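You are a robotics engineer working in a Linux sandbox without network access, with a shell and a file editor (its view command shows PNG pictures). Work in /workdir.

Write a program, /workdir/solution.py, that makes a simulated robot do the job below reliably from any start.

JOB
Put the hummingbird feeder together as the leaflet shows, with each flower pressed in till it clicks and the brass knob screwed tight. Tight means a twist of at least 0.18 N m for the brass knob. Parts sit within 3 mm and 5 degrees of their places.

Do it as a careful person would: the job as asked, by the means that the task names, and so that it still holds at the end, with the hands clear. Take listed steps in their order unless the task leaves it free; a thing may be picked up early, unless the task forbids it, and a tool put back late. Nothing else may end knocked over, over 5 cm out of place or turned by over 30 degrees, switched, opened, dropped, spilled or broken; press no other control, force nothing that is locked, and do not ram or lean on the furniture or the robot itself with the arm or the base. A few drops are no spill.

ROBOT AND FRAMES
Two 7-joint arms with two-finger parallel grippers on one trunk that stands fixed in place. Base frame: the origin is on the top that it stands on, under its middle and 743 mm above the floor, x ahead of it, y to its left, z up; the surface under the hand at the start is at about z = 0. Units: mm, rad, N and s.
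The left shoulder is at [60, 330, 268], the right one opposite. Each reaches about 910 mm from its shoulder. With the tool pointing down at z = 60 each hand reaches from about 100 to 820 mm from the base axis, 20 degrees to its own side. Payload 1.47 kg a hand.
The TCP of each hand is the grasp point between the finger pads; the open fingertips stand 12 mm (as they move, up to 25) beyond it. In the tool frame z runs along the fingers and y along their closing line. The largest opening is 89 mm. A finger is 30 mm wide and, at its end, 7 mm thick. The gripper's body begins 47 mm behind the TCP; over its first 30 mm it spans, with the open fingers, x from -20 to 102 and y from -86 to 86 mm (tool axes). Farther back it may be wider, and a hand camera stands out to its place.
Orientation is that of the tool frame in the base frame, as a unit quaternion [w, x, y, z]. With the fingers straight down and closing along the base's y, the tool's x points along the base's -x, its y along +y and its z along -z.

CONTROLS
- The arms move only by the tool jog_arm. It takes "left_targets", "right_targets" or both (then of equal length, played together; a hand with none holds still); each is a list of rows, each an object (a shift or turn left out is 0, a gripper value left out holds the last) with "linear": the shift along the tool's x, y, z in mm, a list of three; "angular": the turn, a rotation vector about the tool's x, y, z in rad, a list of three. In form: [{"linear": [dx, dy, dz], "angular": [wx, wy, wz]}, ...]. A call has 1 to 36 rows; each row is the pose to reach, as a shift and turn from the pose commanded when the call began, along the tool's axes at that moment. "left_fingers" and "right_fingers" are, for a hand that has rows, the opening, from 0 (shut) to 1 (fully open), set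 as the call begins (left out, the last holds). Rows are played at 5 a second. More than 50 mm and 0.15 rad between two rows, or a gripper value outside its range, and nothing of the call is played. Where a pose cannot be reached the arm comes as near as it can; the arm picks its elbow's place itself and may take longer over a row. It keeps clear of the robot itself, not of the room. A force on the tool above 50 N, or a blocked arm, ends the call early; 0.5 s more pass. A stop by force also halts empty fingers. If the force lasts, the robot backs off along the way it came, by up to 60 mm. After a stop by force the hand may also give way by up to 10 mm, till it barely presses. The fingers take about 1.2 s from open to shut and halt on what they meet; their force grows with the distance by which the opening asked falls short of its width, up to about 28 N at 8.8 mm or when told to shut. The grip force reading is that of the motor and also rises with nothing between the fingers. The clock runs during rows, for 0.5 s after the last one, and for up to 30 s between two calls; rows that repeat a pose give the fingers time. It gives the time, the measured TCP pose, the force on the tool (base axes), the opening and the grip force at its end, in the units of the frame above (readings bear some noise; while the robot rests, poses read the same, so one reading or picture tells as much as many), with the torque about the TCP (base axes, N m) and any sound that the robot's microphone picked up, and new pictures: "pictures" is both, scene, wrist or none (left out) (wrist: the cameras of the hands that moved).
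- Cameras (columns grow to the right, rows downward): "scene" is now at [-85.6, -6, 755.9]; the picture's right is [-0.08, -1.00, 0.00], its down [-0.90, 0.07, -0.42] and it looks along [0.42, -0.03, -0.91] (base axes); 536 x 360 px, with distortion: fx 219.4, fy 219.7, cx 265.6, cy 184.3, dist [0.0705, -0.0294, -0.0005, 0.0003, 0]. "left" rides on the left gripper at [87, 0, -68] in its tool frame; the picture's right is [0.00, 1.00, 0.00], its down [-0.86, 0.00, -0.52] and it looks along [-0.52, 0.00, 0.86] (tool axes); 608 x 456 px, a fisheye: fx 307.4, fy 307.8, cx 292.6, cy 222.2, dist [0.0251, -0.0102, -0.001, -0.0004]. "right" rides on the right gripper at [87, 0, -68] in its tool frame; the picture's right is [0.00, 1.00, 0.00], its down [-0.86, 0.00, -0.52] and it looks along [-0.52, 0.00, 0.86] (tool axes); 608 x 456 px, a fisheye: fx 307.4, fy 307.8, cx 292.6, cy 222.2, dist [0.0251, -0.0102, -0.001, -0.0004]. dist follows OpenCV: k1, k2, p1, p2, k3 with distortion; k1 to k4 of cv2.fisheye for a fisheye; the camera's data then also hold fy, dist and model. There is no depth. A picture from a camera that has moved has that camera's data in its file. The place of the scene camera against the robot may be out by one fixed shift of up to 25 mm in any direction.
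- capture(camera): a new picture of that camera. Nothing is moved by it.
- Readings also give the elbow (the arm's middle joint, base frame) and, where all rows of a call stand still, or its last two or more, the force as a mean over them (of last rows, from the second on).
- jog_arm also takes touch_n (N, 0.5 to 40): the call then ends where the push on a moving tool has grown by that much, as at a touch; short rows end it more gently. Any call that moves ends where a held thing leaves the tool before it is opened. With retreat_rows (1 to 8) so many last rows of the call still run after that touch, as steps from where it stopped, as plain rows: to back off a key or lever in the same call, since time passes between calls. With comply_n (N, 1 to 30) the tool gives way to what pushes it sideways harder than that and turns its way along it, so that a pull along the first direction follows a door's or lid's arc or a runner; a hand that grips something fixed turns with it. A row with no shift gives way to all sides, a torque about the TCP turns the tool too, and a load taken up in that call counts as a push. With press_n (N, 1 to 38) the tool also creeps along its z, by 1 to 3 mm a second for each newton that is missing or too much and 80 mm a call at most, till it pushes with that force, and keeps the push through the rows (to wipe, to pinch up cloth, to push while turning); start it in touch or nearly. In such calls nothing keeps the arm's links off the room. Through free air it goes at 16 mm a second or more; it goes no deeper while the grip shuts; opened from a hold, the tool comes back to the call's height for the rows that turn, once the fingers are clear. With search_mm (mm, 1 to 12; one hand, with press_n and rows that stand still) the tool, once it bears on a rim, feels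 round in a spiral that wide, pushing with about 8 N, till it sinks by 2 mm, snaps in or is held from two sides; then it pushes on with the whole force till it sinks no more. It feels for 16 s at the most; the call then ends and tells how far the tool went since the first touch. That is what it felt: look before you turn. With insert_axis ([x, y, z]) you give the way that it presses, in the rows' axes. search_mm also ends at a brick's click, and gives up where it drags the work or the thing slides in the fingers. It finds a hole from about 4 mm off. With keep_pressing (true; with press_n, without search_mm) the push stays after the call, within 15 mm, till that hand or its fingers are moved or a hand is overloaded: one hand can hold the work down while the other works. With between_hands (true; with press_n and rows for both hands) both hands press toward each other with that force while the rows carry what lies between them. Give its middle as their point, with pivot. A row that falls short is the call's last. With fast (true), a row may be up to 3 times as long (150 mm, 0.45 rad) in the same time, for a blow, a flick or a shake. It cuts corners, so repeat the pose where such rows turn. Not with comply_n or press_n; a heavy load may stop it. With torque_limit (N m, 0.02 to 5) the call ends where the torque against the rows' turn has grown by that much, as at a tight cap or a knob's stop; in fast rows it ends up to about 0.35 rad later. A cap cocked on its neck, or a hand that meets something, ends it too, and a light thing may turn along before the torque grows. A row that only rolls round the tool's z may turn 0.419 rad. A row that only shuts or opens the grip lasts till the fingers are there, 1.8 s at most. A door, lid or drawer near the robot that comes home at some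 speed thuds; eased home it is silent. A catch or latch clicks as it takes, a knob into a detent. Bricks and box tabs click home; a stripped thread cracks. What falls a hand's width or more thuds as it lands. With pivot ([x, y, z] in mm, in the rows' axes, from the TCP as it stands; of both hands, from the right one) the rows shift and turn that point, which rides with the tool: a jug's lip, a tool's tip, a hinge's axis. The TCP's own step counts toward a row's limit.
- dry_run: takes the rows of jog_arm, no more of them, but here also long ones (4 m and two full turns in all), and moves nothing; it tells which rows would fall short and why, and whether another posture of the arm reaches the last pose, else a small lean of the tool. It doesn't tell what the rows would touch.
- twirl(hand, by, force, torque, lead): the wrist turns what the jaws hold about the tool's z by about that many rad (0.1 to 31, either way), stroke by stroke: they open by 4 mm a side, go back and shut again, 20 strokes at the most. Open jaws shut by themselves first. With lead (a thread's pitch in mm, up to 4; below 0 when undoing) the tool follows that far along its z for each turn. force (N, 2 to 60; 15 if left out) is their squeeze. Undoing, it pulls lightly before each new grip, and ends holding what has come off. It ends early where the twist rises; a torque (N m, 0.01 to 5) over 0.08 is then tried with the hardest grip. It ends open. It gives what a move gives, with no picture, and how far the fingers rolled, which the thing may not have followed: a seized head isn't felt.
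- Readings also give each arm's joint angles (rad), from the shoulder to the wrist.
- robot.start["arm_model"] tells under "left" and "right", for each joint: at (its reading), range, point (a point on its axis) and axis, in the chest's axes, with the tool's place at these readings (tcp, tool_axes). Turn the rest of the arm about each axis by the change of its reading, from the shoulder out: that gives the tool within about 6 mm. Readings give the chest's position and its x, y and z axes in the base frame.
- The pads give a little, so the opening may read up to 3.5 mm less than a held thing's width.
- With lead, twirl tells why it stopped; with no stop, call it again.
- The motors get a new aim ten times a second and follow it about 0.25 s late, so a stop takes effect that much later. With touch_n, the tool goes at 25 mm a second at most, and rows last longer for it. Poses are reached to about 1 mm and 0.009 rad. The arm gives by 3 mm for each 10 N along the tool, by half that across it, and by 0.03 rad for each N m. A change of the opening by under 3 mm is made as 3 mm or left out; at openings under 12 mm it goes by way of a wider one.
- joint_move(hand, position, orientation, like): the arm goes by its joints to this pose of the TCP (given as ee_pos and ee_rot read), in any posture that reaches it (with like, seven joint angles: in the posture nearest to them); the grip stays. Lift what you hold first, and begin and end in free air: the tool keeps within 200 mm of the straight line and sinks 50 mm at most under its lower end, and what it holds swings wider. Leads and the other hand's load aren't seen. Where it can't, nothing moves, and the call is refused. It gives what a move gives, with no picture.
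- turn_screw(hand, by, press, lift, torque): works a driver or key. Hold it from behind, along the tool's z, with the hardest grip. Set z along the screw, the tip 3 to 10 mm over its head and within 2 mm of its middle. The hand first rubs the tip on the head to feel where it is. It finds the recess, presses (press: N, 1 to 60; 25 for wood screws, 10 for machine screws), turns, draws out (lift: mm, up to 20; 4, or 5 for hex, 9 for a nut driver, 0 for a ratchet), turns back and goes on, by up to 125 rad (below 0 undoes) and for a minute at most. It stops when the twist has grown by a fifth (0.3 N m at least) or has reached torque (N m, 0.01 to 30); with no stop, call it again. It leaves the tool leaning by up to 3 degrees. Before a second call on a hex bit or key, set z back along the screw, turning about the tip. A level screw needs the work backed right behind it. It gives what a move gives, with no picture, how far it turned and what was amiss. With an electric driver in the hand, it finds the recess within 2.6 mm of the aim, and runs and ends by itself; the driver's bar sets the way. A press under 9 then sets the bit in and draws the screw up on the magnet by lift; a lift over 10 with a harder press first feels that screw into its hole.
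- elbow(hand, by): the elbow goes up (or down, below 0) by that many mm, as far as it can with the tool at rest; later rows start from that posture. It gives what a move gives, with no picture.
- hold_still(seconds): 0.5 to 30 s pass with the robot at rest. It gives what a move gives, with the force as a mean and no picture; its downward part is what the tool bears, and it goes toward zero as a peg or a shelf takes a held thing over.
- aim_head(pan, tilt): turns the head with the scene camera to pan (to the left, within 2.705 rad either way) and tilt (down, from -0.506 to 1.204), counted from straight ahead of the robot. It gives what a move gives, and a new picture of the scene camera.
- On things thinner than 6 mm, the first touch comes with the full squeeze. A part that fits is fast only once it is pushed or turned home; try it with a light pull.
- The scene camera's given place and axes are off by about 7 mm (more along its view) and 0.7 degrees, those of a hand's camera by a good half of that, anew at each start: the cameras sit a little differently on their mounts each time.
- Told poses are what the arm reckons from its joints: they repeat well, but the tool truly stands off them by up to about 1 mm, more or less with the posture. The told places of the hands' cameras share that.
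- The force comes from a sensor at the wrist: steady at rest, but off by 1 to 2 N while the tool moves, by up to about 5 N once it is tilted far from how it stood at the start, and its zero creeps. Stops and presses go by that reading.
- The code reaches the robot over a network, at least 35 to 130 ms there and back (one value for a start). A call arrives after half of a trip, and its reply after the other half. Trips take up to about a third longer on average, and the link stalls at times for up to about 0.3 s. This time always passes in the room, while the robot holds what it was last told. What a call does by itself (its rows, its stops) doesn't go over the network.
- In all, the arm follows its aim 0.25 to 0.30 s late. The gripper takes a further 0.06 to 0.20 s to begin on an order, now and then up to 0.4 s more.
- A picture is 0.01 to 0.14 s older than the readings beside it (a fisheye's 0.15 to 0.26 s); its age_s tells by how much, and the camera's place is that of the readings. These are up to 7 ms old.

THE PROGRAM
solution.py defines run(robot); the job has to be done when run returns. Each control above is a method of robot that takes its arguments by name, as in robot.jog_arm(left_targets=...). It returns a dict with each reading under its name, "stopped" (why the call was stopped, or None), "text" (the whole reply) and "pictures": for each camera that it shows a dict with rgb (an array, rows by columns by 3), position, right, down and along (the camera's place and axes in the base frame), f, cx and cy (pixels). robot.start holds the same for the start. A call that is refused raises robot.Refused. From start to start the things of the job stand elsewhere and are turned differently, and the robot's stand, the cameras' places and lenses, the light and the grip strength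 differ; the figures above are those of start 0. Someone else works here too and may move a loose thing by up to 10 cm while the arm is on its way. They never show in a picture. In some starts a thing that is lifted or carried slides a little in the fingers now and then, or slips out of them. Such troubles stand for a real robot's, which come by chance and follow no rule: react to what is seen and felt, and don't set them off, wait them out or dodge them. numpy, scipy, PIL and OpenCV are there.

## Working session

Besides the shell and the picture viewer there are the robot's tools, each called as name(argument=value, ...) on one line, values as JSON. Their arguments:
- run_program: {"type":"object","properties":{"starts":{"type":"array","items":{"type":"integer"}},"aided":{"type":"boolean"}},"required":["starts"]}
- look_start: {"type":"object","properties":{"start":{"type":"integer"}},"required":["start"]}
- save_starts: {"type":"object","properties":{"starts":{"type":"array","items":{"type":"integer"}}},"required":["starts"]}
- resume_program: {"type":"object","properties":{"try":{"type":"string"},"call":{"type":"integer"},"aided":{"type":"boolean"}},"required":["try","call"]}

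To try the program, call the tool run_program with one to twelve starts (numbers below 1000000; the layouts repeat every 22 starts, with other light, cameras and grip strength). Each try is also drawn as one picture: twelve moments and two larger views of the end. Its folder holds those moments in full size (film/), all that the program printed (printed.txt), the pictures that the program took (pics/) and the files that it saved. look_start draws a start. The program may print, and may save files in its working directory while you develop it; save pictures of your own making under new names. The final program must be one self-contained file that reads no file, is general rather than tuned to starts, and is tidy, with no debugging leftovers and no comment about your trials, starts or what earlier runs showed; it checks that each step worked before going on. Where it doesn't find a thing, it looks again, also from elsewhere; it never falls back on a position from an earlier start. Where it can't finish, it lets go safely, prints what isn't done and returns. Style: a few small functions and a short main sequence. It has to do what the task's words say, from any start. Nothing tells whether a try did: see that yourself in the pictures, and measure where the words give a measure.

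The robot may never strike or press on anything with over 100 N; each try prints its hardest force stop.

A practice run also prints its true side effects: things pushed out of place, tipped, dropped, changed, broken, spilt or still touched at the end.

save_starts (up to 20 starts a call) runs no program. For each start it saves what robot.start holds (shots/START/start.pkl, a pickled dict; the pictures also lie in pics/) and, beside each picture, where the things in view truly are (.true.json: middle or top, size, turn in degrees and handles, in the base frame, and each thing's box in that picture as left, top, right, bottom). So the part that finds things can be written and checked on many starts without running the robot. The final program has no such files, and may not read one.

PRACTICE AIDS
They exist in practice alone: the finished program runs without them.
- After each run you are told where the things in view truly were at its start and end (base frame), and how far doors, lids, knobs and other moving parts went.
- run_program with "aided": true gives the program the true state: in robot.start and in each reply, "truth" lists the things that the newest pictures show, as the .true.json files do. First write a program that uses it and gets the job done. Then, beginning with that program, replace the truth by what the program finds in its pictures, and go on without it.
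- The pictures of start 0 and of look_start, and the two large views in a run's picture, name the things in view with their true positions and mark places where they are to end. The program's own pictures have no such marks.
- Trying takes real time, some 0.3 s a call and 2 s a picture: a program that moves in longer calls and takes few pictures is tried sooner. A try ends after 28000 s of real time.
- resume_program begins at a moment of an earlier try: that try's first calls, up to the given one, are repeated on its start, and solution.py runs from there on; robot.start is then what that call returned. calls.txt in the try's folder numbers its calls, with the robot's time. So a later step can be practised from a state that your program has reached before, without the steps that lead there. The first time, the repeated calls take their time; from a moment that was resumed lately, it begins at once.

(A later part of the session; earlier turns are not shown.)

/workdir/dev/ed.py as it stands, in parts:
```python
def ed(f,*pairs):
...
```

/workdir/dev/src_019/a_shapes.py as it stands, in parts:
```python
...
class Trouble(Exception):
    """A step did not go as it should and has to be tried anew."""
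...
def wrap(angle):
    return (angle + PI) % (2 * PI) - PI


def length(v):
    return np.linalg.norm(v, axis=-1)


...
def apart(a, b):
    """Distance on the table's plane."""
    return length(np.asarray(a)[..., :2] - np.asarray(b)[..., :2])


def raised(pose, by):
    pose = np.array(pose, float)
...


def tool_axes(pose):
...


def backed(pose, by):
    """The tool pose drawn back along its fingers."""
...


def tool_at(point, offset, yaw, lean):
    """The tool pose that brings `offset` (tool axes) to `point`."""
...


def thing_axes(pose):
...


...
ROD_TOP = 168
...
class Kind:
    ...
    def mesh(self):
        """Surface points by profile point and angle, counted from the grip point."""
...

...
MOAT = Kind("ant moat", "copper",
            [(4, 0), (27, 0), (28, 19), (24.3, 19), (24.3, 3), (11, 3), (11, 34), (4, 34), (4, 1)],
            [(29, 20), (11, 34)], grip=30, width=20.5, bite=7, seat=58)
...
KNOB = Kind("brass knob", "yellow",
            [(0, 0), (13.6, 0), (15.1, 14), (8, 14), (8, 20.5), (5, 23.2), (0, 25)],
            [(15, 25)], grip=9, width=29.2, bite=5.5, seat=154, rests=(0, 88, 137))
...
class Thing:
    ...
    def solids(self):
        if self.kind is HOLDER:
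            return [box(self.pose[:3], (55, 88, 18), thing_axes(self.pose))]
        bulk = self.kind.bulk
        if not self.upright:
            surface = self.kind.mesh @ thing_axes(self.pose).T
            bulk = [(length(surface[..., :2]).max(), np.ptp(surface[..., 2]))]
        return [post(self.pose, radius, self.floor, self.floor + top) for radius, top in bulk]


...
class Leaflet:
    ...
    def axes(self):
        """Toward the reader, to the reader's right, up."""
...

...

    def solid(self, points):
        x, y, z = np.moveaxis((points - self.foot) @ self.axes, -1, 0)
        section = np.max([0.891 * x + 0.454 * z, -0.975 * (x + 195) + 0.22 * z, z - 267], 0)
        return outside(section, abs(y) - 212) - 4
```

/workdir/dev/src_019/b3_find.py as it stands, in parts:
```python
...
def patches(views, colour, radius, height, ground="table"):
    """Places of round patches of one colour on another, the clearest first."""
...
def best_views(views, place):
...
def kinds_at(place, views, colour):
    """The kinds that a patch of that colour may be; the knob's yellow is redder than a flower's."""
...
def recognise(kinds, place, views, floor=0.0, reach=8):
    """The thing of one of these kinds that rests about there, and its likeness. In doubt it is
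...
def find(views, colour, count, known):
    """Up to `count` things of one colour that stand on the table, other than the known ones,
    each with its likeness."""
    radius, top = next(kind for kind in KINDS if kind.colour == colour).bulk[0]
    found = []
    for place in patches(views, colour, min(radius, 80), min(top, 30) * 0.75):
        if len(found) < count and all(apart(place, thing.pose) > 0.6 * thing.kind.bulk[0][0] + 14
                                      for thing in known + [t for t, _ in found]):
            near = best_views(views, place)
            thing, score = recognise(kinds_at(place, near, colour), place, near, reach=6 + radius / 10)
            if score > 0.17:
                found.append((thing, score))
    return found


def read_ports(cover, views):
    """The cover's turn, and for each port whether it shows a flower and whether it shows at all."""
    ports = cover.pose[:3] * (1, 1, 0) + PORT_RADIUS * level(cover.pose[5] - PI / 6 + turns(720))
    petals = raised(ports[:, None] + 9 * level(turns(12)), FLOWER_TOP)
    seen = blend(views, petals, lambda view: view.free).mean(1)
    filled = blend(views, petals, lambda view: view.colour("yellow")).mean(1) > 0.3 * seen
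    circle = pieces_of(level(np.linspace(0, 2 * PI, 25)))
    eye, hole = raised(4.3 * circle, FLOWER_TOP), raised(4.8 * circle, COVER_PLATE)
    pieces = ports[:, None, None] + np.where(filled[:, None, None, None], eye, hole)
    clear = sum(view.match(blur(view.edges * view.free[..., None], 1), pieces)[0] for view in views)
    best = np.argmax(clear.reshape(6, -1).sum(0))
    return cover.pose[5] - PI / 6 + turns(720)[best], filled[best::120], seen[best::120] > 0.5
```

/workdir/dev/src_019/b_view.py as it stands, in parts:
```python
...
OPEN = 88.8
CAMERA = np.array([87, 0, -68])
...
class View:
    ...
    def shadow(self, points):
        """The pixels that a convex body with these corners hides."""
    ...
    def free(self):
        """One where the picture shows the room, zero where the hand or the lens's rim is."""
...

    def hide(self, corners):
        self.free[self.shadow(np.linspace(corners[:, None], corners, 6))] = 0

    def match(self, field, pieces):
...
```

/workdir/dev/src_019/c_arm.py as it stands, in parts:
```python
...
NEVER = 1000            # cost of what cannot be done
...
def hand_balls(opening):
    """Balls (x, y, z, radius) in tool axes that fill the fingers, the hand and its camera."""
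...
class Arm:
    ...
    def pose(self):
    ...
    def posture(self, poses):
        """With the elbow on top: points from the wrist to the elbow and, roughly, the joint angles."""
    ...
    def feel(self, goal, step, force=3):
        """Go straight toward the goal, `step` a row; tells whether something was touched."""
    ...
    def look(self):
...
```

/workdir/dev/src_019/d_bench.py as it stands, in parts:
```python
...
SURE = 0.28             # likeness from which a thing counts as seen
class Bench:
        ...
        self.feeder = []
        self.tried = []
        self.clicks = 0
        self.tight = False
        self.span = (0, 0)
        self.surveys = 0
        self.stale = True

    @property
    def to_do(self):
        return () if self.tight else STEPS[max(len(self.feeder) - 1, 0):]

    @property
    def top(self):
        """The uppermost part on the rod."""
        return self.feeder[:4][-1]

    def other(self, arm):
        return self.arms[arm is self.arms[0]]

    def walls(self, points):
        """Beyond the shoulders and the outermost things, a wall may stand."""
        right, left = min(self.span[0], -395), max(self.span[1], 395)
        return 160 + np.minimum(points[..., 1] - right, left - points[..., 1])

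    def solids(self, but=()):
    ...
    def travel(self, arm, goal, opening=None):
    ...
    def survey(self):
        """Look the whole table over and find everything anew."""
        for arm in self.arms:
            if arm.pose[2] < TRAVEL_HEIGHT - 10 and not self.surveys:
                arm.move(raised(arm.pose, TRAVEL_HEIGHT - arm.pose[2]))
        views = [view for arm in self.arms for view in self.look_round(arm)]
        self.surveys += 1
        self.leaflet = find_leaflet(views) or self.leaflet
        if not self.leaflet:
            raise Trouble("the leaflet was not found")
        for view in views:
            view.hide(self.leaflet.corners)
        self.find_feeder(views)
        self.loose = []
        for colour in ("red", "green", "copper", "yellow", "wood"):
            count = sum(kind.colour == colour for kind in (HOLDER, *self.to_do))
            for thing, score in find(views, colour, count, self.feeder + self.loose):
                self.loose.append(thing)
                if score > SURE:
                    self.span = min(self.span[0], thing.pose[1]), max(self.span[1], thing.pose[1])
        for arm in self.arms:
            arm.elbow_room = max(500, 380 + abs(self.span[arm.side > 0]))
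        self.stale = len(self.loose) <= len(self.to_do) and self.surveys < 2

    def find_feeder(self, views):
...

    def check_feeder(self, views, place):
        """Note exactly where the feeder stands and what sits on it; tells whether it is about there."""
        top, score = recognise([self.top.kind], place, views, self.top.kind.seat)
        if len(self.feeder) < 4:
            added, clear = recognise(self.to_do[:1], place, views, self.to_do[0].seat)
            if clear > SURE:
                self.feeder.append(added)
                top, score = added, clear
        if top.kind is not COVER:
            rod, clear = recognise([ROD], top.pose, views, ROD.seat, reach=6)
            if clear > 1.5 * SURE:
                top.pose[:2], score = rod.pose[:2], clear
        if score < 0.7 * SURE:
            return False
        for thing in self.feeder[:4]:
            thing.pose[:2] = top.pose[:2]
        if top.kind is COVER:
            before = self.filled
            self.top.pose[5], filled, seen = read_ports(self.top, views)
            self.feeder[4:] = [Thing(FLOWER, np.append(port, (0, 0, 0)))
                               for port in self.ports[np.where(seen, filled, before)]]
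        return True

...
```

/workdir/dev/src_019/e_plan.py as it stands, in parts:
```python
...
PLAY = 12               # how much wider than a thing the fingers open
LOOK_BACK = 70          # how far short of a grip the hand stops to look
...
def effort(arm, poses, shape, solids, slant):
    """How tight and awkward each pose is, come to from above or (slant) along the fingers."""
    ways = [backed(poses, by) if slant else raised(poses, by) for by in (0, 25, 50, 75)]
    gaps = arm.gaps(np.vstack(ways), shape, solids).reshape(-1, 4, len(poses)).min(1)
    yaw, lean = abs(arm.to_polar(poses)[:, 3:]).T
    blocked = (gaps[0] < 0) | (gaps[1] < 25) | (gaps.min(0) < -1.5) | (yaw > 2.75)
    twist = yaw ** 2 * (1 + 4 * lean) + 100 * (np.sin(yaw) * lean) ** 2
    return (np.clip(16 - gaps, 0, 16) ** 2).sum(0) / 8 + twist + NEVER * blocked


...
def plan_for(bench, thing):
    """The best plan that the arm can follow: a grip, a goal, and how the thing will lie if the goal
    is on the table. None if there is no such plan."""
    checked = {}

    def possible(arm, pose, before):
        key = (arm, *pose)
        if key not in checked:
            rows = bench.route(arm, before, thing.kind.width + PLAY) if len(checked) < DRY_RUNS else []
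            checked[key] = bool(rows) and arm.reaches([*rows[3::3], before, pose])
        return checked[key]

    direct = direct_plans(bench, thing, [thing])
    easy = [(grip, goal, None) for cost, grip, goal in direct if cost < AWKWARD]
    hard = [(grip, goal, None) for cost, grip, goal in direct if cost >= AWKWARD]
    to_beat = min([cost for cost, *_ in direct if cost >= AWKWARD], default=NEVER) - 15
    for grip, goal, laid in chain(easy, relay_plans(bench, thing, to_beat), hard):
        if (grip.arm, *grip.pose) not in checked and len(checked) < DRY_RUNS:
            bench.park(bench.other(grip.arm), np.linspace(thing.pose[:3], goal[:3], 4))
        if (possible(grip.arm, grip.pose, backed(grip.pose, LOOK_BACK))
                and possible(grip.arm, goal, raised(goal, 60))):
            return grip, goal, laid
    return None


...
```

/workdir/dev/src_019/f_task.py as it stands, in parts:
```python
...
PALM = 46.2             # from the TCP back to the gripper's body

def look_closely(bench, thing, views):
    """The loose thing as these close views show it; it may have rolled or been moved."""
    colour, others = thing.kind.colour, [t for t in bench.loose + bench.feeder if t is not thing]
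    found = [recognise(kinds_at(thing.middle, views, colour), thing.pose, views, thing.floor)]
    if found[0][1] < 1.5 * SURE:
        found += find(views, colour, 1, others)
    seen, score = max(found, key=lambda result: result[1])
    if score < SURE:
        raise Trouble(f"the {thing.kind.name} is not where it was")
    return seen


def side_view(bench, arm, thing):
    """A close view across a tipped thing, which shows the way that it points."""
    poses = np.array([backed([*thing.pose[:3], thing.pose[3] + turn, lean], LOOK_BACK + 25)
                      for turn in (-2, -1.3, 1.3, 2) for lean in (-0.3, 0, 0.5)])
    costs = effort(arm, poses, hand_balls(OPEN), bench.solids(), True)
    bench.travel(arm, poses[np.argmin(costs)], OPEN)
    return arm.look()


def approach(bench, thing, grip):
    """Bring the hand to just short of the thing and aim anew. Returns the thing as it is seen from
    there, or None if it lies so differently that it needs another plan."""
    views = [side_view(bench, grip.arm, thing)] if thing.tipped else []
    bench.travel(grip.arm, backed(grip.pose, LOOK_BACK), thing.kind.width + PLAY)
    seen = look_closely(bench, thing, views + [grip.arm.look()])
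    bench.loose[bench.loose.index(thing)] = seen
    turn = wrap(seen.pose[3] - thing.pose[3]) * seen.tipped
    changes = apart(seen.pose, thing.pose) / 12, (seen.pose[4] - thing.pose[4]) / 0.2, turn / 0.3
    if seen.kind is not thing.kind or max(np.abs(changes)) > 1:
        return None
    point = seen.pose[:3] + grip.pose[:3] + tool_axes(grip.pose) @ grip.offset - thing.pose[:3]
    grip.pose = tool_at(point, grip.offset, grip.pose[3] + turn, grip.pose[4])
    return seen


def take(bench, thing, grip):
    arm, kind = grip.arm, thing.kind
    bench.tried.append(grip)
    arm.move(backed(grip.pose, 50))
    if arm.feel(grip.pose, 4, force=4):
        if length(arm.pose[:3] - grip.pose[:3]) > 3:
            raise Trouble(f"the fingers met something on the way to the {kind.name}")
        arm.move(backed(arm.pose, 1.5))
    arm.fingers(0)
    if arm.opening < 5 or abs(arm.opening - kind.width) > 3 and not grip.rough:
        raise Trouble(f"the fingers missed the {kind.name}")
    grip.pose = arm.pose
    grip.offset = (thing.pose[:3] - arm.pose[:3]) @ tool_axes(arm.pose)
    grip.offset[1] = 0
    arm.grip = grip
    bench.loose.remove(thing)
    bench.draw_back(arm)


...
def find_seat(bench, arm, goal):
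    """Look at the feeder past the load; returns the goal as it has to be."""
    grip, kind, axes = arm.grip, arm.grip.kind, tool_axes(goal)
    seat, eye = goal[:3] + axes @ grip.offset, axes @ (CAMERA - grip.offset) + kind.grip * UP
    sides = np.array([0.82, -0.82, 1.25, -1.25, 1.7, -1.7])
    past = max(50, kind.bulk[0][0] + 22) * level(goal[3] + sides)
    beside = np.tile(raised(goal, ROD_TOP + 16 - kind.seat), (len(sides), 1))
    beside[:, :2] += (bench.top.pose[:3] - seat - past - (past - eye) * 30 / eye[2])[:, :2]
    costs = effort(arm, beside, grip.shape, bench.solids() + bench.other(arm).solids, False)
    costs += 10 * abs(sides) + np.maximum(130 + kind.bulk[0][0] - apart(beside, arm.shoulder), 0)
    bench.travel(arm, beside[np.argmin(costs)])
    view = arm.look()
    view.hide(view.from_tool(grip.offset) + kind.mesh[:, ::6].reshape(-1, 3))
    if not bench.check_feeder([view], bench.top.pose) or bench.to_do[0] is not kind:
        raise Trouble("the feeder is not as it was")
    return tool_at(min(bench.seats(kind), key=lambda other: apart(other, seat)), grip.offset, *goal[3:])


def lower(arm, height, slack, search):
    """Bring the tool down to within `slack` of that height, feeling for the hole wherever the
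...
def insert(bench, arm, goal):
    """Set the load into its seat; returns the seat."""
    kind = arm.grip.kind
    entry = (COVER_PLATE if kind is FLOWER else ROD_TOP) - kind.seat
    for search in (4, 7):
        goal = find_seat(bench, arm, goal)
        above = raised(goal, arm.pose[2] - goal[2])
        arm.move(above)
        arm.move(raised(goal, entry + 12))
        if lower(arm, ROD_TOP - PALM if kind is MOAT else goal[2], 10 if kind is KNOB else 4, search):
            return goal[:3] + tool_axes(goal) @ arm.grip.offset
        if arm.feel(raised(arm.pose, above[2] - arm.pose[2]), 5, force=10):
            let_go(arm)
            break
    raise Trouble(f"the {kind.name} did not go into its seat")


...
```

```bash
cd /workdir; cat dev/logwrap.py; cat dev/build.sh; cat dev/lg dev/tr; ls runs | tail -5; ls runs/*019* | head -20; cat dev/env.py; cat dev/ed.py
```

```text
# ======== development logging (not part of the final program)
import pickle, time, traceback
np.set_printoptions(precision=2, suppress=True, linewidth=200)
_L = dict(t=0.0, calls=[], views=[], n=0, truth=None, pic=0)
_F = open('dev.txt', 'w'); _print = print; _T0 = time.time(); _troubles = []
def note(*a): _print('%6.1f #%d' % (_L['t'], _L['n']), *a, flush=True, file=_F)
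def print(s):
    note(s); _print('%d: %s' % (_L['t'], s[:110])); _troubles.append(s)
    if len(_troubles) > 5: raise RuntimeError('too many troubles')
class _Proxy:
    def __init__(s, r): s.r = r; s.start = r.start; s.Refused = r.Refused
    def __getattr__(s, name):
        f = getattr(s.r, name)
        def call(**k):
            if _L['t'] > 1300 or _L['n'] > 900 or time.time() - _T0 > 3000: raise RuntimeError('time guard')
            try: r = f(**k)
            except s.Refused as e: note('   . REFUSED', name, str(e)[:200]); raise
            _L['n'] += 1
            _L['t'] = r.get('clock', _L['t'])
            if r.get('pictures'): _L['truth'] = r.get('truth')
            h = k.get('hand') or ('left' if 'left_targets' in k else 'right')
            opts = {a: b for a, b in k.items() if 'targets' not in a}
            _L['calls'].append((name, h, opts, {a: b for a, b in r.items() if a not in ('pictures',)}))
            if name == 'joint_move': note('   .', h[0], 'jm', np.array(r[h + '_ee_pos']), 'err %.1f' % length(np.array(r[h + '_ee_pos']) - k['position']), 'dq', np.array(r[h + '_joint angles']) - k['like'], 'w', r[h + '_width'], ' | '.join(l for l in r['text'].splitlines() if not re.match(r'(left|right|chest|clock|head )', l))[:200])
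            if name in ('jog_arm', 'twirl'):
                extra = [l for l in r['text'].splitlines() if not re.match(r'(left|right|chest|clock|head )', l)]
                o = ' '.join('%s=%s' % (a.replace(h + '_', ''), np.round(b, 2)) for a, b in opts.items() if a not in ('hand', 'insert_axis'))
                note('   .', h[0], name[:3], len(k.get(h + '_targets', [])), o, np.array(r[h + '_ee_pos']), 'F', np.array(r[h + '_force']), 'w', r[h + '_width'], ' | '.join(extra)[:200])
            elif name == 'dry_run' and 'fall short' in r['text']: note('   . dry:', r['text'][:150].replace('\n', ' '))
            return r
        return call
def _wrap(owner, name, after):
    d = owner if isinstance(owner, dict) else None
    f = d[name] if d else getattr(owner, name)
    def g(*a, **k):
        r = f(*a, **k)
        try: after(r, *a, **k)
        except Exception as e: note('LOG ERROR', name, repr(e))
        return r
    if d: d[name] = g
    else: setattr(owner, name, g)
_NAMES = {'rod': 'feeder foot', 'foot': 'feeder foot', 'ant moat': 'ant moat', 'basin': 'nectar basin', 'cover': 'feeder cover', 'flower': 'feeder flower', 'brass knob': 'brass knob', 'flower holder': 'flower holder'}
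def _true(t):
    c = [x for x in (_L['truth'] or []) if x['name'] == _NAMES[t.kind.name]]
    if not c: return ''
    x = min(c, key=lambda x: apart(x['centre'], t.pose))
    return 'TRUE %s tilt %s yaw %s' % (x['centre'], x.get('tilt'), x.get('yaw'))
def _fit(r, guesses, views, reach):
    note('  fit', r[0].kind.name, r[0].pose, '%.2f' % r[1], 'v', [getattr(v, 'no', -1) for v in views], _true(r[0]))
def _look(v, arm):
    v.no = len(_L['views'])
    _L['views'].append(dict(pic={a: b for a, b in v.picture.items() if a != 'rgb'}, png=cv2.imencode('.png', v.picture['rgb'])[1], q=v.tool, w=v.opening, hand=arm.name, truth=_L['truth'], n=_L['n'], t=_L['t'], mount=arm.mount,
                            held=arm.grip and (arm.grip.kind.name, arm.grip.offset.copy(), arm.grip.righted)))
def _plan(r, bench, thing):
    if not r: return note('NO PLAN', thing.kind.name, thing.pose)
    g, goal, laid = r
    note('PLAN', thing.kind.name, thing.pose, g.arm.name, g.arm.to_polar(g.pose), 'off', g.offset, '->', g.arm.to_polar(goal), 'RELAY' if laid else '')
_wrap(globals(), 'fit', _fit); _wrap(Arm, 'look', _look); _wrap(globals(), 'plan_for', _plan)
_wrap(globals(), 'take', lambda r, b, t, g: note('TOOK', t.kind.name, 'off', g.offset))
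_wrap(globals(), 'find_seat', lambda r, b, a, g: note('SEAT goal', r))
_wrap(globals(), 'install', lambda r, b, a, g: note('INSTALLED', b.feeder[-1].kind.name))
_wrap(Bench, 'survey', lambda r, b: note('SURVEY', b.leaflet, [a.mount for a in b.arms]))
_run = run
def run(robot):
    try:
        p = _Proxy(robot); _run(p)
        r = p.capture(camera='scene')
    except Exception: note(traceback.format_exc()); _print(traceback.format_exc()[-400:])
    finally: _print('real %d s' % (time.time() - _T0)); pickle.dump(_L, open('log.pkl', 'wb'))
#!/bin/bash
cd /workdir
cat src/a_shapes.py src/b_view.py src/b2_fit.py src/b3_find.py src/c_arm.py src/d_bench.py src/e_plan.py src/f_task.py "$@" > solution.py
python -c "import ast;ast.parse(open('solution.py').read())" && wc -l solution.py
#!/bin/bash
# lg RUN START FROM TO
f=/workdir/runs/$(printf %03d $1)_start$2; [ -f $f/dev.txt ] && f=$f/dev.txt || f=$f/printed.txt
sed -n "$3,$4p" $f | sed -E 's/the commanded pose.*//; s/stopped in row ([0-9]+) \((left|right) hand\): /STOP\1 /; s/the force on the tool changed by as much as was asked;/touch/; s/the (left|right) tool went since the first touch/went/; s/ \|? ?stops so far: [0-9]+//; s/it sank and bears again, or is held from two sides;/sank/; s/ +/ /g; s/\[ /[/g; s/ \]/]/g; s/jog //; s/ \. / /' | cut -c1-${W:-190}
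#!/bin/bash
# tr RUN START PATTERN NTH BEFORE [AFTER]
f=/workdir/runs/$(printf %03d $1)_start$2/dev.txt
n=$(grep -n "A step failed.*$3" $f | sed -n "$4p" | cut -d: -f1)
echo "== $2"; /workdir/dev/lg $1 $2 $((n-$5)) $((n+${6:-0})) | sed -E 's/ F \[-?0\.?[0-9]? -?0\.?[0-9]? -?[01]\.?[0-9]?\]//; s/^ ?[0-9.]+ #/#/'
019_start60
019_start61
019_start63
019_start65
019_start75
runs/019_start42:
calls.txt
dev.txt
film
film.png
log.pkl
pics
printed.txt
solution.py

runs/019_start54:
calls.txt
dev.txt
film
film.png
log.pkl
pics
printed.txt
solution.py

exec(open('/workdir/dev/data.py').read())
import os,time
exec(src(*[f for f in ('src/a_shapes.py','src/b_view.py','src/b2_fit.py','src/b3_find.py','src/c_arm.py','src/d_bench.py','src/e_plan.py','src/f_task.py','dev/truth.py') if os.path.exists('/workdir/'+f)]))
SIDE=dict(left=1,right=-1)
np.set_printoptions(precision=2,suppress=True,linewidth=150)
def draw(v,things,half=None,size=300,centre=None):
    c=v.project(things[0].pose[:3] if centre is None else centre)
    P=[]
    for t in things:
        A=thing_axes(t.pose);P.append(v.project(outline(t.kind,(v.eye-t.pose[:3])@A)@A.T+t.pose[:3]))
    if half is None:
        q=P[0].reshape(-1,2);c=(q.max(0)+q.min(0))/2;half=np.ptp(q,axis=0).max()*.6
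    k=size/2/half;M=np.array([[k,0,size/2-k*c[0]],[0,k,size/2-k*c[1]]])
    im=cv2.warpAffine(bgr(v),M,(size,size),flags=cv2.INTER_CUBIC)
    for p in np.vstack(P).mean(1): cv2.circle(im,tuple(np.int32(16*(p*k+M[:,2]))),10,(255,80,0),-1,cv2.LINE_AA,4)
    return im
def calibrated(s):
    d=log(s);V=views_of(d)
    m={h:find_mount([v for v,e in zip(V,d['log']) if e['hand']==h and e['tag']=='survey']) for h in SIDE}
    return d,views_of(d,m),m
MOUNT_AX=np.array([[0,1,0],[-.8562,0,-.5167],[-.5167,0,.8562]]).T
M10=dict(left=np.array([-4.0,-3.0,.6]),right=np.array([-2.6,4.7,1.]))
def loadpic(p):
    p=p.replace('.png','');d=json.load(open(p+'.json')); d={k:(np.array(v) if isinstance(v,list) else v) for k,v in d.items()}
    d['rgb']=cv2.imread(p+'.png')[...,::-1].copy(); return d
def view_from(c,w,m):
    R=np.column_stack([c['right'],c['down'],c['along']])@MOUNT_AX.T;e=Rotation.from_matrix(R).as_euler('ZYX')
    return View(c,np.array([*(c['position']-R@(86.4,0,-67.6)),e[0],-e[1]]),w,m)
def old(run,i,h,w=88.8): return view_from(loadpic('/workdir/runs/%03d_start10/pics/%03d_%s'%(run,i,h)),w,M10[h])
def L(run,s): return pickle.load(open('/workdir/runs/%03d_start%d/log.pkl'%(run,s),'rb'))
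def V(l,i):
    e=l['views'][i];m=e['mount']
    if m is None: m=next((x['mount'] for x in l['views'] if x['hand']==e['hand'] and x['mount'] is not None),np.zeros(3))
    v=View(dict(e['pic'],rgb=cv2.imdecode(e['png'],1)),e['q'],e['w'],np.r_[m,0,0,0][:6]);v.e=e;return v
def save(ims,cols,name='v/a.png'):
    h,w=ims[0].shape[:2];ims=list(ims)+[np.zeros_like(ims[0])]*(-len(ims)%cols)
    cv2.imwrite('/workdir/'+name,np.vstack([np.hstack(ims[i:i+cols]) for i in range(0,len(ims),cols)]))
NM={k.name:n for n,k in NAMES.items()};KN={k.name:k for k in KINDS}
def true_of(e,k,c): return min((t for t in e['truth'] if t['name']==NM[k.name]),key=lambda t:length(t['centre']-c[:3]))
def ed(f,*pairs):
    p='/workdir/'+f;s=open(p).read()
    for a,b in zip(pairs[::2],pairs[1::2]):
        if isinstance(a,tuple):
            i=s.index(a[0]);j=s.index(a[1],i+1) if a[1] else len(s);s=s[:i]+b+s[j:]
        else:
            assert s.count(a)==1,(f,a,s.count(a));s=s.replace(a,b)
    open(p,'w').write(s)
```

```bash
cd /workdir; cat runs/019_start54/printed.txt; grep -n -E "fit|PLAN|failed|SURVEY|TOOK" runs/019_start54/dev.txt | sed -n '/slipped/,$p' | cut -c1-210 | head -120
```

```text
404: A step failed: the flower slipped out of the fingers.
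541: A step failed: no way to take the flower was found.
667: A step failed: no way to take the flower was found.
787: A step failed: the flower is not where it was.
899: A step failed: the flower is not where it was.
1032: A step failed: no way to take the flower was found.
tempt(next_step, bench, robot)
    ~~~~~~~^^^^^^^^^^^^^^^^^^^^^^^^^
  File "solution.py", line 1391, in attempt
    print(f"A step failed: {trouble}.")
    ~~~~~^^^^^^^^^^^^^^^^^^^^^^^^^^^^^^
  File "solution.py", line 1413, in print
    if len(_troubles) > 5: raise RuntimeError('too many troubles')
                           ^^^^^^^^^^^^^^^^^^^^^^^^^^^^^^^^^^^^^^^
RuntimeError: too many troubles

real 2196 s
261: 404.1 #250 A step failed: the flower slipped out of the fingers.
289: 459.9 #299   fit cover [264.69 -59.59 144.    -0.29   0.     0.29] 0.52 v [30, 35, 36] TRUE [265.0, -60.0, 137.0] tilt 0 yaw 132.0
290: 459.9 #299   fit flower [383.09 424.79  21.    -0.01   0.     0.01] 0.56 v [33, 32, 34] TRUE [383.0, 425.0, 13.0] tilt 0 yaw -54.0
291: 459.9 #299   fit flower [383.33 424.41  14.84   2.38   1.01   0.08] 0.36 v [33, 32, 34] TRUE [383.0, 425.0, 13.0] tilt 0 yaw -54.0
292: 459.9 #299   fit flower [431.86 311.61  21.    -0.2    0.     0.26] 0.17 v [32, 31, 33] TRUE [423.0, 310.0, 10.0] tilt 58 yaw 142.0
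293: 459.9 #299   fit flower [430.26 309.26  14.84  -0.13   1.01  -0.  ] 0.50 v [32, 31, 33] TRUE [423.0, 310.0, 10.0] tilt 58 yaw 142.0
294: 459.9 #299   fit flower [337.69  39.19  21.     0.08   0.     0.51] 0.21 v [35, 30, 31] TRUE [330.0, 39.0, 10.0] tilt 58 yaw -89.0
295: 459.9 #299   fit flower [335.74  39.33  14.84   0.01   1.01   0.71] 0.43 v [35, 30, 31] TRUE [330.0, 39.0, 10.0] tilt 58 yaw -89.0
296: 459.9 #299   fit brass knob [ 464.16 -476.41    9.      0.06    0.     -0.06] 0.50 v [37, 38, 36] TRUE [465.0, -478.0, 13.0] tilt 0 yaw -133.0
297: 459.9 #299   fit brass knob [ 463.79 -476.25   13.95    4.52    2.39    0.29] 0.43 v [37, 38, 36] TRUE [465.0, -478.0, 13.0] tilt 0 yaw -133.0
298: 459.9 #299   fit flower holder [320.6  314.9    0.    -0.26   0.     1.83] 0.51 v [33, 31, 32] TRUE [320.0, 315.0, 9.0] tilt 0 yaw -90.0
299: 459.9 #299 SURVEY Leaflet(foot=array([504.77, -48.28,   0.  ]), facing=np.float64(3.089516959690218)) [array([-7.15,  4.32,  4.71,  0.  ,  0.  , -0.  ]), array([-0.62, -4.54,  3.04, -0.  ,  0.  ,  0.  ])]
301: 487.5 #303 PLAN flower [383.09 424.79  21.    -0.01   0.     0.01] left [336.71   0.29  34.55   0.     0.  ] off [ 0.    0.   13.55] -> [455.96  -0.98 155.05  -1.5    0.  ] 
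306: 493.8 #309   fit flower [383.07 424.87  21.    -0.04   0.     0.04] 0.71 v [39] TRUE [383.0, 425.0, 13.0] tilt 0 yaw -54.0
307: 493.8 #309   fit flower [377.34 423.23  14.84   0.38   1.01  -0.33] 0.57 v [39] TRUE [383.0, 425.0, 13.0] tilt 0 yaw -54.0
312: 502.9 #313 TOOK flower off [-0.33  0.   13.5 ]
317: 510.1 #319   fit cover [264.95 -60.41 144.     0.13   0.     0.28] 0.56 v [40] TRUE [265.0, -60.0, 137.0] tilt 0 yaw 132.0
329: 527.6 #330   fit cover [264.49 -60.65 144.     0.     0.     0.  ] 0.58 v [41] TRUE [265.0, -60.0, 137.0] tilt 0 yaw 132.0
331: 527.6 #332 PLAN flower [335.74  39.33  14.84   0.01   1.01   0.71] left [407.39  -0.79  30.6    0.81  -0.45] off [-2.    0.   18.47] -> [399.46  -1.   158.19  -0.26   0.56] 
340: 541.5 #344   fit flower [347.24  39.65  21.     0.26   0.     0.19] 0.24 v [42, 43] TRUE [330.0, 39.0, 10.0] tilt 58 yaw -89.0
341: 541.5 #344   fit flower [338.51  39.57  14.84   5.92   1.01   0.83] 0.31 v [42, 43] TRUE [330.0, 39.0, 10.0] tilt 58 yaw -89.0
342: 541.5 #344   fit brass knob [329.21  40.04   9.     0.31   0.    -0.15] 0.15 v [42, 43] TRUE [465.0, -478.0, 13.0] tilt 0 yaw -133.0
343: 541.5 #344   fit brass knob [339.82  38.89  13.95   3.26   2.39  -0.01] 0.19 v [42, 43] TRUE [465.0, -478.0, 13.0] tilt 0 yaw -133.0
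344: 541.5 #344   fit flower [ 434.66 -122.26   21.     -0.32    0.      0.26] -0.06 v [42, 43] TRUE [298.0, -97.0, 134.0] tilt 0 yaw -38.0
345: 541.5 #344   fit flower [ 446.97 -124.77    3.2    -0.08    3.14    0.41] 0.14 v [42, 43] TRUE [298.0, -97.0, 134.0] tilt 0 yaw -38.0
346: 541.5 #344   fit flower [422.66 297.74  21.    -0.25   0.     0.53] 0.02 v [42, 43] TRUE [423.0, 310.0, 10.0] tilt 58 yaw 142.0
347: 541.5 #344   fit flower [425.01 300.47  14.84   0.09   1.01  -0.17] 0.31 v [42, 43] TRUE [423.0, 310.0, 10.0] tilt 58 yaw 142.0
348: 541.5 #344 NO PLAN flower [425.01 300.47  14.84   0.09   1.01  -0.17]
349: 541.5 #344 NO PLAN flower [430.26 309.26  14.84  -0.13   1.01  -0.  ]
350: 541.5 #344 A step failed: no way to take the flower was found.
377: 610.7 #393   fit cover [263.75 -59.23 144.    -0.14   0.     0.18] 0.51 v [45, 50, 51] TRUE [265.0, -60.0, 137.0] tilt 0 yaw 132.0
378: 610.7 #393   fit flower [429.95 303.17  21.     0.1    0.    -0.35] 0.24 v [47, 46, 51] TRUE [423.0, 310.0, 10.0] tilt 58 yaw 142.0
379: 610.7 #393   fit flower [428.62 309.81  14.84  -0.1    1.01   0.01] 0.45 v [47, 46, 51] TRUE [423.0, 310.0, 10.0] tilt 58 yaw 142.0
380: 610.7 #393   fit flower [335.8   39.91  21.    -0.16   0.     0.83] 0.20 v [50, 46, 45] TRUE [330.0, 39.0, 10.0] tilt 58 yaw -89.0
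381: 610.7 #393   fit flower [335.06  39.84  14.84  -0.06   1.01   0.68] 0.36 v [50, 46, 45] TRUE [330.0, 39.0, 10.0] tilt 58 yaw -89.0
382: 610.7 #393   fit brass knob [ 465.01 -476.25    9.     -0.23    0.      0.36] 0.58 v [52, 54, 53] TRUE [465.0, -478.0, 13.0] tilt 0 yaw -133.0
383: 610.7 #393   fit brass knob [ 467.51 -476.67   13.95    6.      2.39   -0.15] 0.46 v [52, 54, 53] TRUE [465.0, -478.0, 13.0] tilt 0 yaw -133.0
384: 610.7 #393   fit flower holder [319.62 315.34   0.    -0.11   0.     1.68] 0.57 v [48, 47, 46] TRUE [320.0, 315.0, 9.0] tilt 0 yaw -90.0
385: 610.7 #393 SURVEY Leaflet(foot=array([504.76, -48.11,   0.  ]), facing=np.float64(3.091116959690218)) [array([-7.15,  4.32,  4.71,  0.  ,  0.  , -0.  ]), array([-0.62, -4.54,  3.04, -0.  ,  0.  ,  0.  ])]
387: 633.5 #397 PLAN flower [335.8   39.91  21.    -0.16   0.     0.83] right [461.02   0.93  38.58   0.    -0.45] off [ 8.    0.   15.66] -> [291.9    0.87 159.08   0.    -0.45] 
393: 642.6 #404   fit flower [339.01  44.92  21.    -0.03   0.     0.61] 0.30 v [55] TRUE [330.0, 39.0, 10.0] tilt 58 yaw -89.0
394: 642.6 #404   fit flower [336.04  40.52  14.84   0.     1.01   0.64] 0.67 v [55] TRUE [330.0, 39.0, 10.0] tilt 58 yaw -89.0
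398: 651.4 #410 PLAN flower [336.04  40.52  14.84   0.     1.01   0.64] left [406.83  -0.79  30.6    0.79  -0.45] off [-2.    0.   18.47] -> [397.53  -1.   158.19  -0.26   0.56] 
408: 667.9 #423   fit flower [345.82  39.18  21.    -0.04   0.     0.66] 0.25 v [56, 57] TRUE [330.0, 39.0, 10.0] tilt 58 yaw -89.0
409: 667.9 #423   fit flower [337.35  39.47  14.84   5.88   1.01   0.88] 0.32 v [56, 57] TRUE [330.0, 39.0, 10.0] tilt 58 yaw -89.0
410: 667.9 #423   fit flower [ 437.6  -128.39   21.      0.14    0.     -0.2 ] -0.05 v [56, 57] TRUE [298.0, -97.0, 134.0] tilt 0 yaw -38.0
411: 667.9 #423   fit flower [ 442.07 -130.99   15.      4.94    1.57    0.06] 0.13 v [56, 57] TRUE [298.0, -97.0, 134.0] tilt 0 yaw -38.0
412: 667.9 #423   fit flower [422.66 297.79  21.    -0.27   0.     0.54] 0.02 v [56, 57] TRUE [423.0, 310.0, 10.0] tilt 58 yaw 142.0
413: 667.9 #423   fit flower [424.92 300.41  14.84   0.1    1.01  -0.17] 0.29 v [56, 57] TRUE [423.0, 310.0, 10.0] tilt 58 yaw 142.0
414: 667.9 #423 NO PLAN flower [424.92 300.41  14.84   0.1    1.01  -0.17]
415: 667.9 #423 NO PLAN flower [428.62 309.81  14.84  -0.1    1.01   0.01]
416: 667.9 #423 A step failed: no way to take the flower was found.
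440: 726.9 #467   fit cover [263.92 -59.57 144.     0.05   0.     0.08] 0.51 v [59, 64, 65] TRUE [265.0, -60.0, 137.0] tilt 0 yaw 132.0
441: 726.9 #467   fit flower [430.23 303.28  21.    -0.26   0.    -0.06] 0.23 v [61, 60, 65] TRUE [423.0, 310.0, 10.0] tilt 58 yaw 142.0
442: 726.9 #467   fit flower [428.29 309.36  14.84   6.12   1.01   0.04] 0.45 v [61, 60, 65] TRUE [423.0, 310.0, 10.0] tilt 58 yaw 142.0
443: 726.9 #467   fit flower [339.42  38.88  21.     0.05   0.     0.78] 0.27 v [64, 59, 60] TRUE [330.0, 39.0, 10.0] tilt 58 yaw -89.0
444: 726.9 #467   fit flower [334.78  39.74  14.84  -0.07   1.01   0.69] 0.37 v [64, 59, 60] TRUE [330.0, 39.0, 10.0] tilt 58 yaw -89.0
445: 726.9 #467   fit brass knob [ 464.78 -476.23    9.      0.03    0.     -0.14] 0.51 v [66, 67, 65] TRUE [465.0, -478.0, 13.0] tilt 0 yaw -133.0
446: 726.9 #467   fit brass knob [ 464.   -476.24   13.95    4.72    2.39    0.22] 0.43 v [66, 67, 65] TRUE [465.0, -478.0, 13.0] tilt 0 yaw -133.0
447: 726.9 #467   fit flower holder [320.02 315.5    0.    -0.15   0.     1.72] 0.55 v [62, 61, 60] TRUE [320.0, 315.0, 9.0] tilt 0 yaw -90.0
448: 726.9 #467 SURVEY Leaflet(foot=array([505.08, -49.06,   0.  ]), facing=np.float64(3.090192653589793)) [array([-7.15,  4.32,  4.71,  0.  ,  0.  , -0.  ]), array([-0.62, -4.54,  3.04, -0.  ,  0.  ,  0.  ])]
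450: 749.5 #471 PLAN flower [339.42  38.88  21.     0.05   0.     0.78] right [462.37   0.92  38.58   0.    -0.45] off [ 8.    0.   15.66] -> [291.58   0.87 159.08   0.    -0.45] 
459: 762.0 #481   fit flower [338.71  44.8   21.     0.07   0.     0.91] 0.27 v [68] TRUE [330.0, 39.0, 10.0] tilt 58 yaw -89.0
460: 762.0 #481   fit flower [335.76  40.55  14.84  -0.02   1.01   0.67] 0.66 v [68] TRUE [330.0, 39.0, 10.0] tilt 58 yaw -89.0
464: 769.9 #487 PLAN flower [335.76  40.55  14.84  -0.02   1.01   0.67] left [406.73  -0.79  30.6    0.78  -0.45] off [-2.    0.   18.47] -> [398.24  -1.   158.19  -0.26   0.56] 
475: 787.9 #501   fit flower [345.68  39.54  21.     0.04   0.     0.7 ] 0.24 v [69, 70] TRUE [330.0, 39.0, 10.0] tilt 58 yaw -89.0
476: 787.9 #501   fit flower [337.73  39.62  14.84   5.67   1.01  -0.28] 0.30 v [69, 70] TRUE [330.0, 39.0, 10.0] tilt 58 yaw -89.0
477: 787.9 #501   fit flower [ 436.73 -131.16   21.      0.38    0.     -0.22] -0.04 v [69, 70] TRUE [298.0, -97.0, 134.0] tilt 0 yaw -38.0
478: 787.9 #501   fit flower [ 443.15 -131.48   14.84    4.91    1.01    0.39] 0.10 v [69, 70] TRUE [298.0, -97.0, 134.0] tilt 0 yaw -38.0
479: 787.9 #501   fit brass knob [661.04   5.84   9.     0.05   0.    -0.25] 0.19 v [69, 70] TRUE [465.0, -478.0, 13.0] tilt 0 yaw -133.0
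480: 787.9 #501   fit brass knob [650.4   12.06  13.95   0.77   2.39   0.36] 0.22 v [69, 70] TRUE [465.0, -478.0, 13.0] tilt 0 yaw -133.0
481: 787.9 #501 A step failed: the flower is not where it was.
510: 852.1 #550   fit cover [264.01 -59.66 144.    -0.     0.     0.01] 0.53 v [72, 77, 78] TRUE [265.0, -60.0, 137.0] tilt 0 yaw 132.0
511: 852.1 #550   fit flower [431.14 312.16  21.    -0.14   0.     0.22] 0.17 v [74, 73, 75] TRUE [423.0, 310.0, 10.0] tilt 58 yaw 142.0
512: 852.1 #550   fit flower [430.17 309.31  14.84  -0.1    1.01   0.02] 0.50 v [74, 73, 75] TRUE [423.0, 310.0, 10.0] tilt 58 yaw 142.0
513: 852.1 #550   fit flower [338.04  39.85  21.     0.01   0.     0.65] 0.25 v [77, 72, 73] TRUE [330.0, 39.0, 10.0] tilt 58 yaw -89.0
514: 852.1 #550   fit flower [335.81  39.1   14.84  -0.01   1.01   0.69] 0.47 v [77, 72, 73] TRUE [330.0, 39.0, 10.0] tilt 58 yaw -89.0
515: 852.1 #550   fit brass knob [ 464.1  -476.62    9.      0.08    0.     -0.04] 0.50 v [79, 80, 78] TRUE [465.0, -478.0, 13.0] tilt 0 yaw -133.0
516: 852.1 #550   fit brass knob [ 463.59 -475.95   13.95    4.72    2.39   -0.1 ] 0.45 v [79, 80, 78] TRUE [465.0, -478.0, 13.0] tilt 0 yaw -133.0
517: 852.1 #550   fit flower holder [320.53 314.69   0.    -0.11   0.     1.68] 0.50 v [75, 73, 74] TRUE [320.0, 315.0, 9.0] tilt 0 yaw -90.0
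518: 852.1 #550 SURVEY Leaflet(foot=array([504.27, -47.88,   0.  ]), facing=np.float64(3.0831169596902184)) [array([-7.15,  4.32,  4.71,  0.  ,  0.  , -0.  ]), array([-0.62, -4.54,  3.04, -0.  ,  0.  ,  0.  ])]
520: 883.6 #554 PLAN flower [335.81  39.1   14.84  -0.01   1.01   0.69] left [407.76  -0.79  30.6    0.79  -0.45] off [-2.    0.   18.47] -> [398.37  -1.   158.19  -0.26   0.56] 
530: 899.8 #567   fit flower [348.35  38.7   21.     0.21   0.     0.19] 0.24 v [81, 82] TRUE [330.0, 39.0, 10.0] tilt 58 yaw -89.0
531: 899.8 #567   fit flower [337.83  39.61  14.84   5.92   1.01   0.83] 0.34 v [81, 82] TRUE [330.0, 39.0, 10.0] tilt 58 yaw -89.0
532: 899.8 #567   fit flower [ 436.03 -123.72   21.     -0.15    0.      0.12] -0.04 v [81, 82] TRUE [298.0, -97.0, 134.0] tilt 0 yaw -38.0
533: 899.8 #567   fit flower [ 440.18 -124.77   15.      4.96    1.57    0.23] 0.17 v [81, 82] TRUE [298.0, -97.0, 134.0] tilt 0 yaw -38.0
534: 899.8 #567   fit flower [422.31 296.17  21.    -0.2    0.     0.52] 0.01 v [81, 82] TRUE [423.0, 310.0, 10.0] tilt 58 yaw 142.0
535: 899.8 #567   fit flower [424.51 300.15  14.84   0.1    1.01  -0.07] 0.26 v [81, 82] TRUE [423.0, 310.0, 10.0] tilt 58 yaw 142.0
536: 899.8 #567 A step failed: the flower is not where it was.
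561: 961.1 #612   fit cover [263.91 -59.47 144.    -0.01   0.     0.02] 0.51 v [84, 89, 90] TRUE [265.0, -60.0, 137.0] tilt 0 yaw 132.0
562: 961.1 #612   fit flower [430.33 303.39  21.    -0.19   0.    -0.07] 0.20 v [86, 85, 90] TRUE [423.0, 310.0, 10.0] tilt 58 yaw 142.0
563: 961.1 #612   fit flower [428.83 309.66  14.84  -0.09   1.01  -0.  ] 0.43 v [86, 85, 90] TRUE [423.0, 310.0, 10.0] tilt 58 yaw 142.0
564: 961.1 #612   fit flower [336.58  41.24  21.    -0.16   0.    -0.31] 0.24 v [89, 84, 85] TRUE [330.0, 39.0, 10.0] tilt 58 yaw -89.0
565: 961.1 #612   fit flower [334.97  39.59  14.84  -0.08   1.01  -0.06] 0.39 v [89, 84, 85] TRUE [330.0, 39.0, 10.0] tilt 58 yaw -89.0
566: 961.1 #612   fit brass knob [ 464.56 -476.06    9.      0.01    0.     -0.14] 0.50 v [91, 92, 90] TRUE [465.0, -478.0, 13.0] tilt 0 yaw -133.0
567: 961.1 #612   fit brass knob [ 463.64 -476.76   13.95    4.76    2.39    0.23] 0.41 v [91, 92, 90] TRUE [465.0, -478.0, 13.0] tilt 0 yaw -133.0
568: 961.1 #612   fit flower holder [319.55 315.27   0.    -0.15   0.     1.72] 0.55 v [87, 86, 85] TRUE [320.0, 315.0, 9.0] tilt 0 yaw -90.0
569: 961.1 #612 SURVEY Leaflet(foot=array([504.76, -48.11,   0.  ]), facing=np.float64(3.091116959690218)) [array([-7.15,  4.32,  4.71,  0.  ,  0.  , -0.  ]), array([-0.62, -4.54,  3.04, -0.  ,  0.  ,  0.  ])]
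571: 992.0 #616 PLAN flower [336.58  41.24  21.    -0.16   0.    -0.31] right [462.55   0.93  38.58   0.    -0.45] off [ 8.    0.   15.66] -> [291.82   0.87 159.08   0.    -0.45] 
580:1004.8 #626   fit flower [338.77  45.74  21.    -0.11   0.     1.04] 0.27 v [93] TRUE [330.0, 39.0, 10.0] tilt 58 yaw -89.0
581:1004.8 #626   fit flower [335.96  40.69  14.84  -0.02   1.01   0.66] 0.66 v [93] TRUE [330.0, 39.0, 10.0] tilt 58 yaw -89.0
585:1013.9 #632 PLAN flower [335.96  40.69  14.84  -0.02   1.01   0.66] left [406.83  -0.79  30.6    0.77  -0.45] off [-2.    0.   18.47] -> [397.82  -1.   158.19  -0.26   0.56] 
596:1032.7 #646   fit flower [345.93  39.38  21.    -0.06   0.     0.53] 0.24 v [94, 95] TRUE [330.0, 39.0, 10.0] tilt 58 yaw -89.0
597:1032.7 #646   fit flower [337.79  39.29  14.84   5.82   1.01   0.95] 0.31 v [94, 95] TRUE [330.0, 39.0, 10.0] tilt 58 yaw -89.0
598:1032.7 #646   fit flower [ 435.35 -130.38   21.      0.14    0.      0.02] -0.03 v [94, 95] TRUE [298.0, -97.0, 134.0] tilt 0 yaw -38.0
599:1032.7 #646   fit flower [ 436.3  -108.1     3.2    -0.33    3.14    0.47] 0.12 v [94, 95] TRUE [314.0, -49.0, 134.0] tilt 0 yaw 150.0
600:1032.7 #646   fit flower [423.59 295.02  21.    -0.08   0.    -0.43] 0.02 v [94, 95] TRUE [423.0, 310.0, 10.0] tilt 58 yaw 142.0
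601:1032.7 #646   fit flower [425.01 300.47  14.84   0.09   1.01  -0.17] 0.31 v [94, 95] TRUE [423.0, 310.0, 10.0] tilt 58 yaw 142.0
602:1032.7 #646 NO PLAN flower [425.01 300.47  14.84   0.09   1.01  -0.17]
603:1032.7 #646 NO PLAN flower [428.83 309.66  14.84  -0.09   1.01  -0.  ]
604:1032.7 #646 A step failed: no way to take the flower was found.
629:    print(f"A step failed: {trouble}.")
```

```bash
cd /workdir; cat > /tmp/e1.py <<'EOF'
exec(open('dev/ed.py').read())
ed('src/a_shapes.py',
('    @property\n    def middle(self):', '    @property\n    def solids(self):'),
'''    @property
    def surface(self):
        return self.pose[:3] + self.kind.mesh.reshape(-1, 3) @ thing_axes(self.pose).T

    @property
    def middle(self):
        """The middle of the box around it."""
        return (self.surface.min(0) + self.surface.max(0)) / 2

''',
'''            surface = self.kind.mesh @ thing_axes(self.pose).T
            bulk = [(length(surface[..., :2]).max(), np.ptp(surface[..., 2]))]
''',
'''            bulk = [(apart(self.surface, self.pose).max(), np.ptp(self.surface[:, 2]))]
''',
('    @property\n    def corners(self):', '    def solid(self, points):'),
'''    @property
    def surface(self):
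        local = [(x, y, z) for x, z in ((0, 0), (-135, 265), (-195, 0)) for y in (-213, 213)]
        corners = self.foot + np.array(local) @ self.axes.T
        return np.linspace(corners[:, None], corners, 6)

''')
ed('src/b_view.py',
'''    def hide(self, corners):
        self.free[self.shadow(np.linspace(corners[:, None], corners, 6))] = 0
''',
'''    def hide(self, surface):
        self.free[self.shadow(surface)] = 0
''')
ed('src/b3_find.py',
('    found = []\n    for place in patches(views, colour', '\n\ndef read_ports'),
'''    found = []

    def new(place):
        things = known + [thing for thing, _ in found]
        return all(apart(place, thing.pose) > 0.6 * thing.kind.bulk[0][0] + 14 for thing in things)

    for place in patches(views, colour, min(radius, 80), min(top, 30) * 0.75):
        if len(found) < count and new(place):
            near = best_views(views, place)
            thing, score = recognise(kinds_at(place, near, colour), place, near, reach=6 + radius / 10)
            if score > 0.17 and new(thing.pose):
                found.append((thing, score))
    return found
''')
ed('src/d_bench.py',
'''            view.hide(self.leaflet.corners)
        self.find_feeder(views)
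''',
'''            view.hide(self.leaflet.surface)
        self.find_feeder(views)
        self.hide_feeder(views)
''',
'''    def check_feeder(self, views, place):''',
'''    def hide_feeder(self, views):
        """Leave out of the views what the parts on the rod hide of the table."""
        for view, part in product(views, self.feeder[1:]):
            view.hide(part.surface)

    def check_feeder(self, views, place):''')
ed('src/e_plan.py',
'''    return (np.clip(16 - gaps, 0, 16) ** 2).sum(0) / 8 + twist + NEVER * blocked
''',
'''    axes_in_line = length(arm.posture(ways[2])[1][:, (1, 5)]) < 0.17
    return (np.clip(16 - gaps, 0, 16) ** 2).sum(0) / 8 + twist + 40 * axes_in_line + NEVER * blocked
''',
'raised(goal, 60))', 'raised(goal, 75))')
ed('src/f_task.py',
('def look_closely(', 'def take('),
'''def look_closely(bench, thing, views):
    """The loose thing as these close views show it; it may have rolled or been moved."""
    bench.hide_feeder(views)
    colour, others = thing.kind.colour, [t for t in bench.loose + bench.feeder if t is not thing]
    found = [recognise(kinds_at(thing.middle, views, colour), thing.pose, views, thing.floor)]
    if found[0][1] < 1.5 * SURE:
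        found += [(t, score) for t, score in find(views, colour, 1, others) if apart(t.pose, thing.pose) < 130]
    seen, score = max(found, key=lambda result: result[1])
    if score < SURE:
        raise Trouble(f"the {thing.kind.name} is not where it was")
    return seen


def hidden(bench, poses, thing):
    """How far the feeder reaches into the camera's sight of the thing, for each tool pose."""
    sight = np.linspace(thing.middle, poses[..., :3] + tool_axes(poses) @ CAMERA, 13)[3:]
    return np.maximum(15 - np.min([solid(sight) for part in bench.feeder for solid in part.solids], (0, 1)), 0)


def side_view(bench, arm, thing):
    """A close view past the feeder and across the thing, which shows the way that it points."""
    poses = np.array([backed([*thing.pose[:3], thing.pose[3] + turn, lean], LOOK_BACK + 25)
                      for turn in turns(10) for lean in (-0.3, 0, 0.5)])
    costs = effort(arm, poses, hand_balls(OPEN), bench.solids(), True) + 10 * hidden(bench, poses, thing)
    costs += 100 * thing.tipped * np.cos(poses[:, 3] - thing.pose[3]) ** 2
    bench.travel(arm, poses[np.argmin(costs)], OPEN)
    return arm.look()


def approach(bench, thing, grip):
    """Bring the hand to just short of the thing and aim anew. Returns the thing as it is seen from
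    there, or None if it lies so differently that it needs another plan."""
    bench.tried.append(grip)
    short = backed(grip.pose, LOOK_BACK)
    views = [side_view(bench, grip.arm, thing)] if thing.tipped or hidden(bench, short, thing) else []
    bench.travel(grip.arm, short, thing.kind.width + PLAY)
    seen = look_closely(bench, thing, views + [grip.arm.look()])
    bench.loose[bench.loose.index(thing)] = seen
    turn = wrap(seen.pose[3] - thing.pose[3]) * seen.tipped
    changes = apart(seen.pose, thing.pose) / 12, (seen.pose[4] - thing.pose[4]) / 0.2, turn / 0.3
    if seen.kind is not thing.kind or max(np.abs(changes)) > 1:
        return None
    point = seen.pose[:3] + grip.pose[:3] + tool_axes(grip.pose) @ grip.offset - thing.pose[:3]
    grip.pose = tool_at(point, grip.offset, grip.pose[3] + turn, grip.pose[4])
    return seen


''',
'''    arm, kind = grip.arm, thing.kind
    bench.tried.append(grip)
''','''    arm, kind = grip.arm, thing.kind
''',
'kind.mesh[:, ::6].reshape(-1, 3))', 'kind.mesh)',
('        if lower(arm, ROD_TOP - PALM', '    raise Trouble(f"the {kind.name} did not go'),
'''        down = lower(arm, ROD_TOP - PALM if kind is MOAT else goal[2], 10 if kind is KNOB else 4, search)
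        if down or arm.feel(raised(arm.pose, above[2] - arm.pose[2]), 5, force=10):
            return goal[:3] + tool_axes(goal) @ arm.grip.offset
''',
'"""Set the load into its seat; returns the seat."""',
'"""Set the load into its seat, so that it is down or holds fast there; returns the seat."""')
EOF
python /tmp/e1.py && dev/build.sh && python dev/names.py; grep -n "corners" dev/*.py | head; sed -i 's/_L\[.t.\] > 1300 or _L\[.n.\] > 900 or time.time() - _T0 > 3000/_L["t"] > 1700 or _L["n"] > 1200 or time.time() - _T0 > 3300/' dev/logwrap.py; grep -n "time guard" dev/logwrap.py
```

```text
1423 solution.py
UNDEFINED top self
unused: ['run']
dev/old_gatherer.py:222:    def corners(self):
dev/t_survey.py:6:    for v in V:v.hide(L.corners)
17:            if _L["t"] > 1700 or _L["n"] > 1200 or time.time() - _T0 > 3300: raise RuntimeError('time guard')
```

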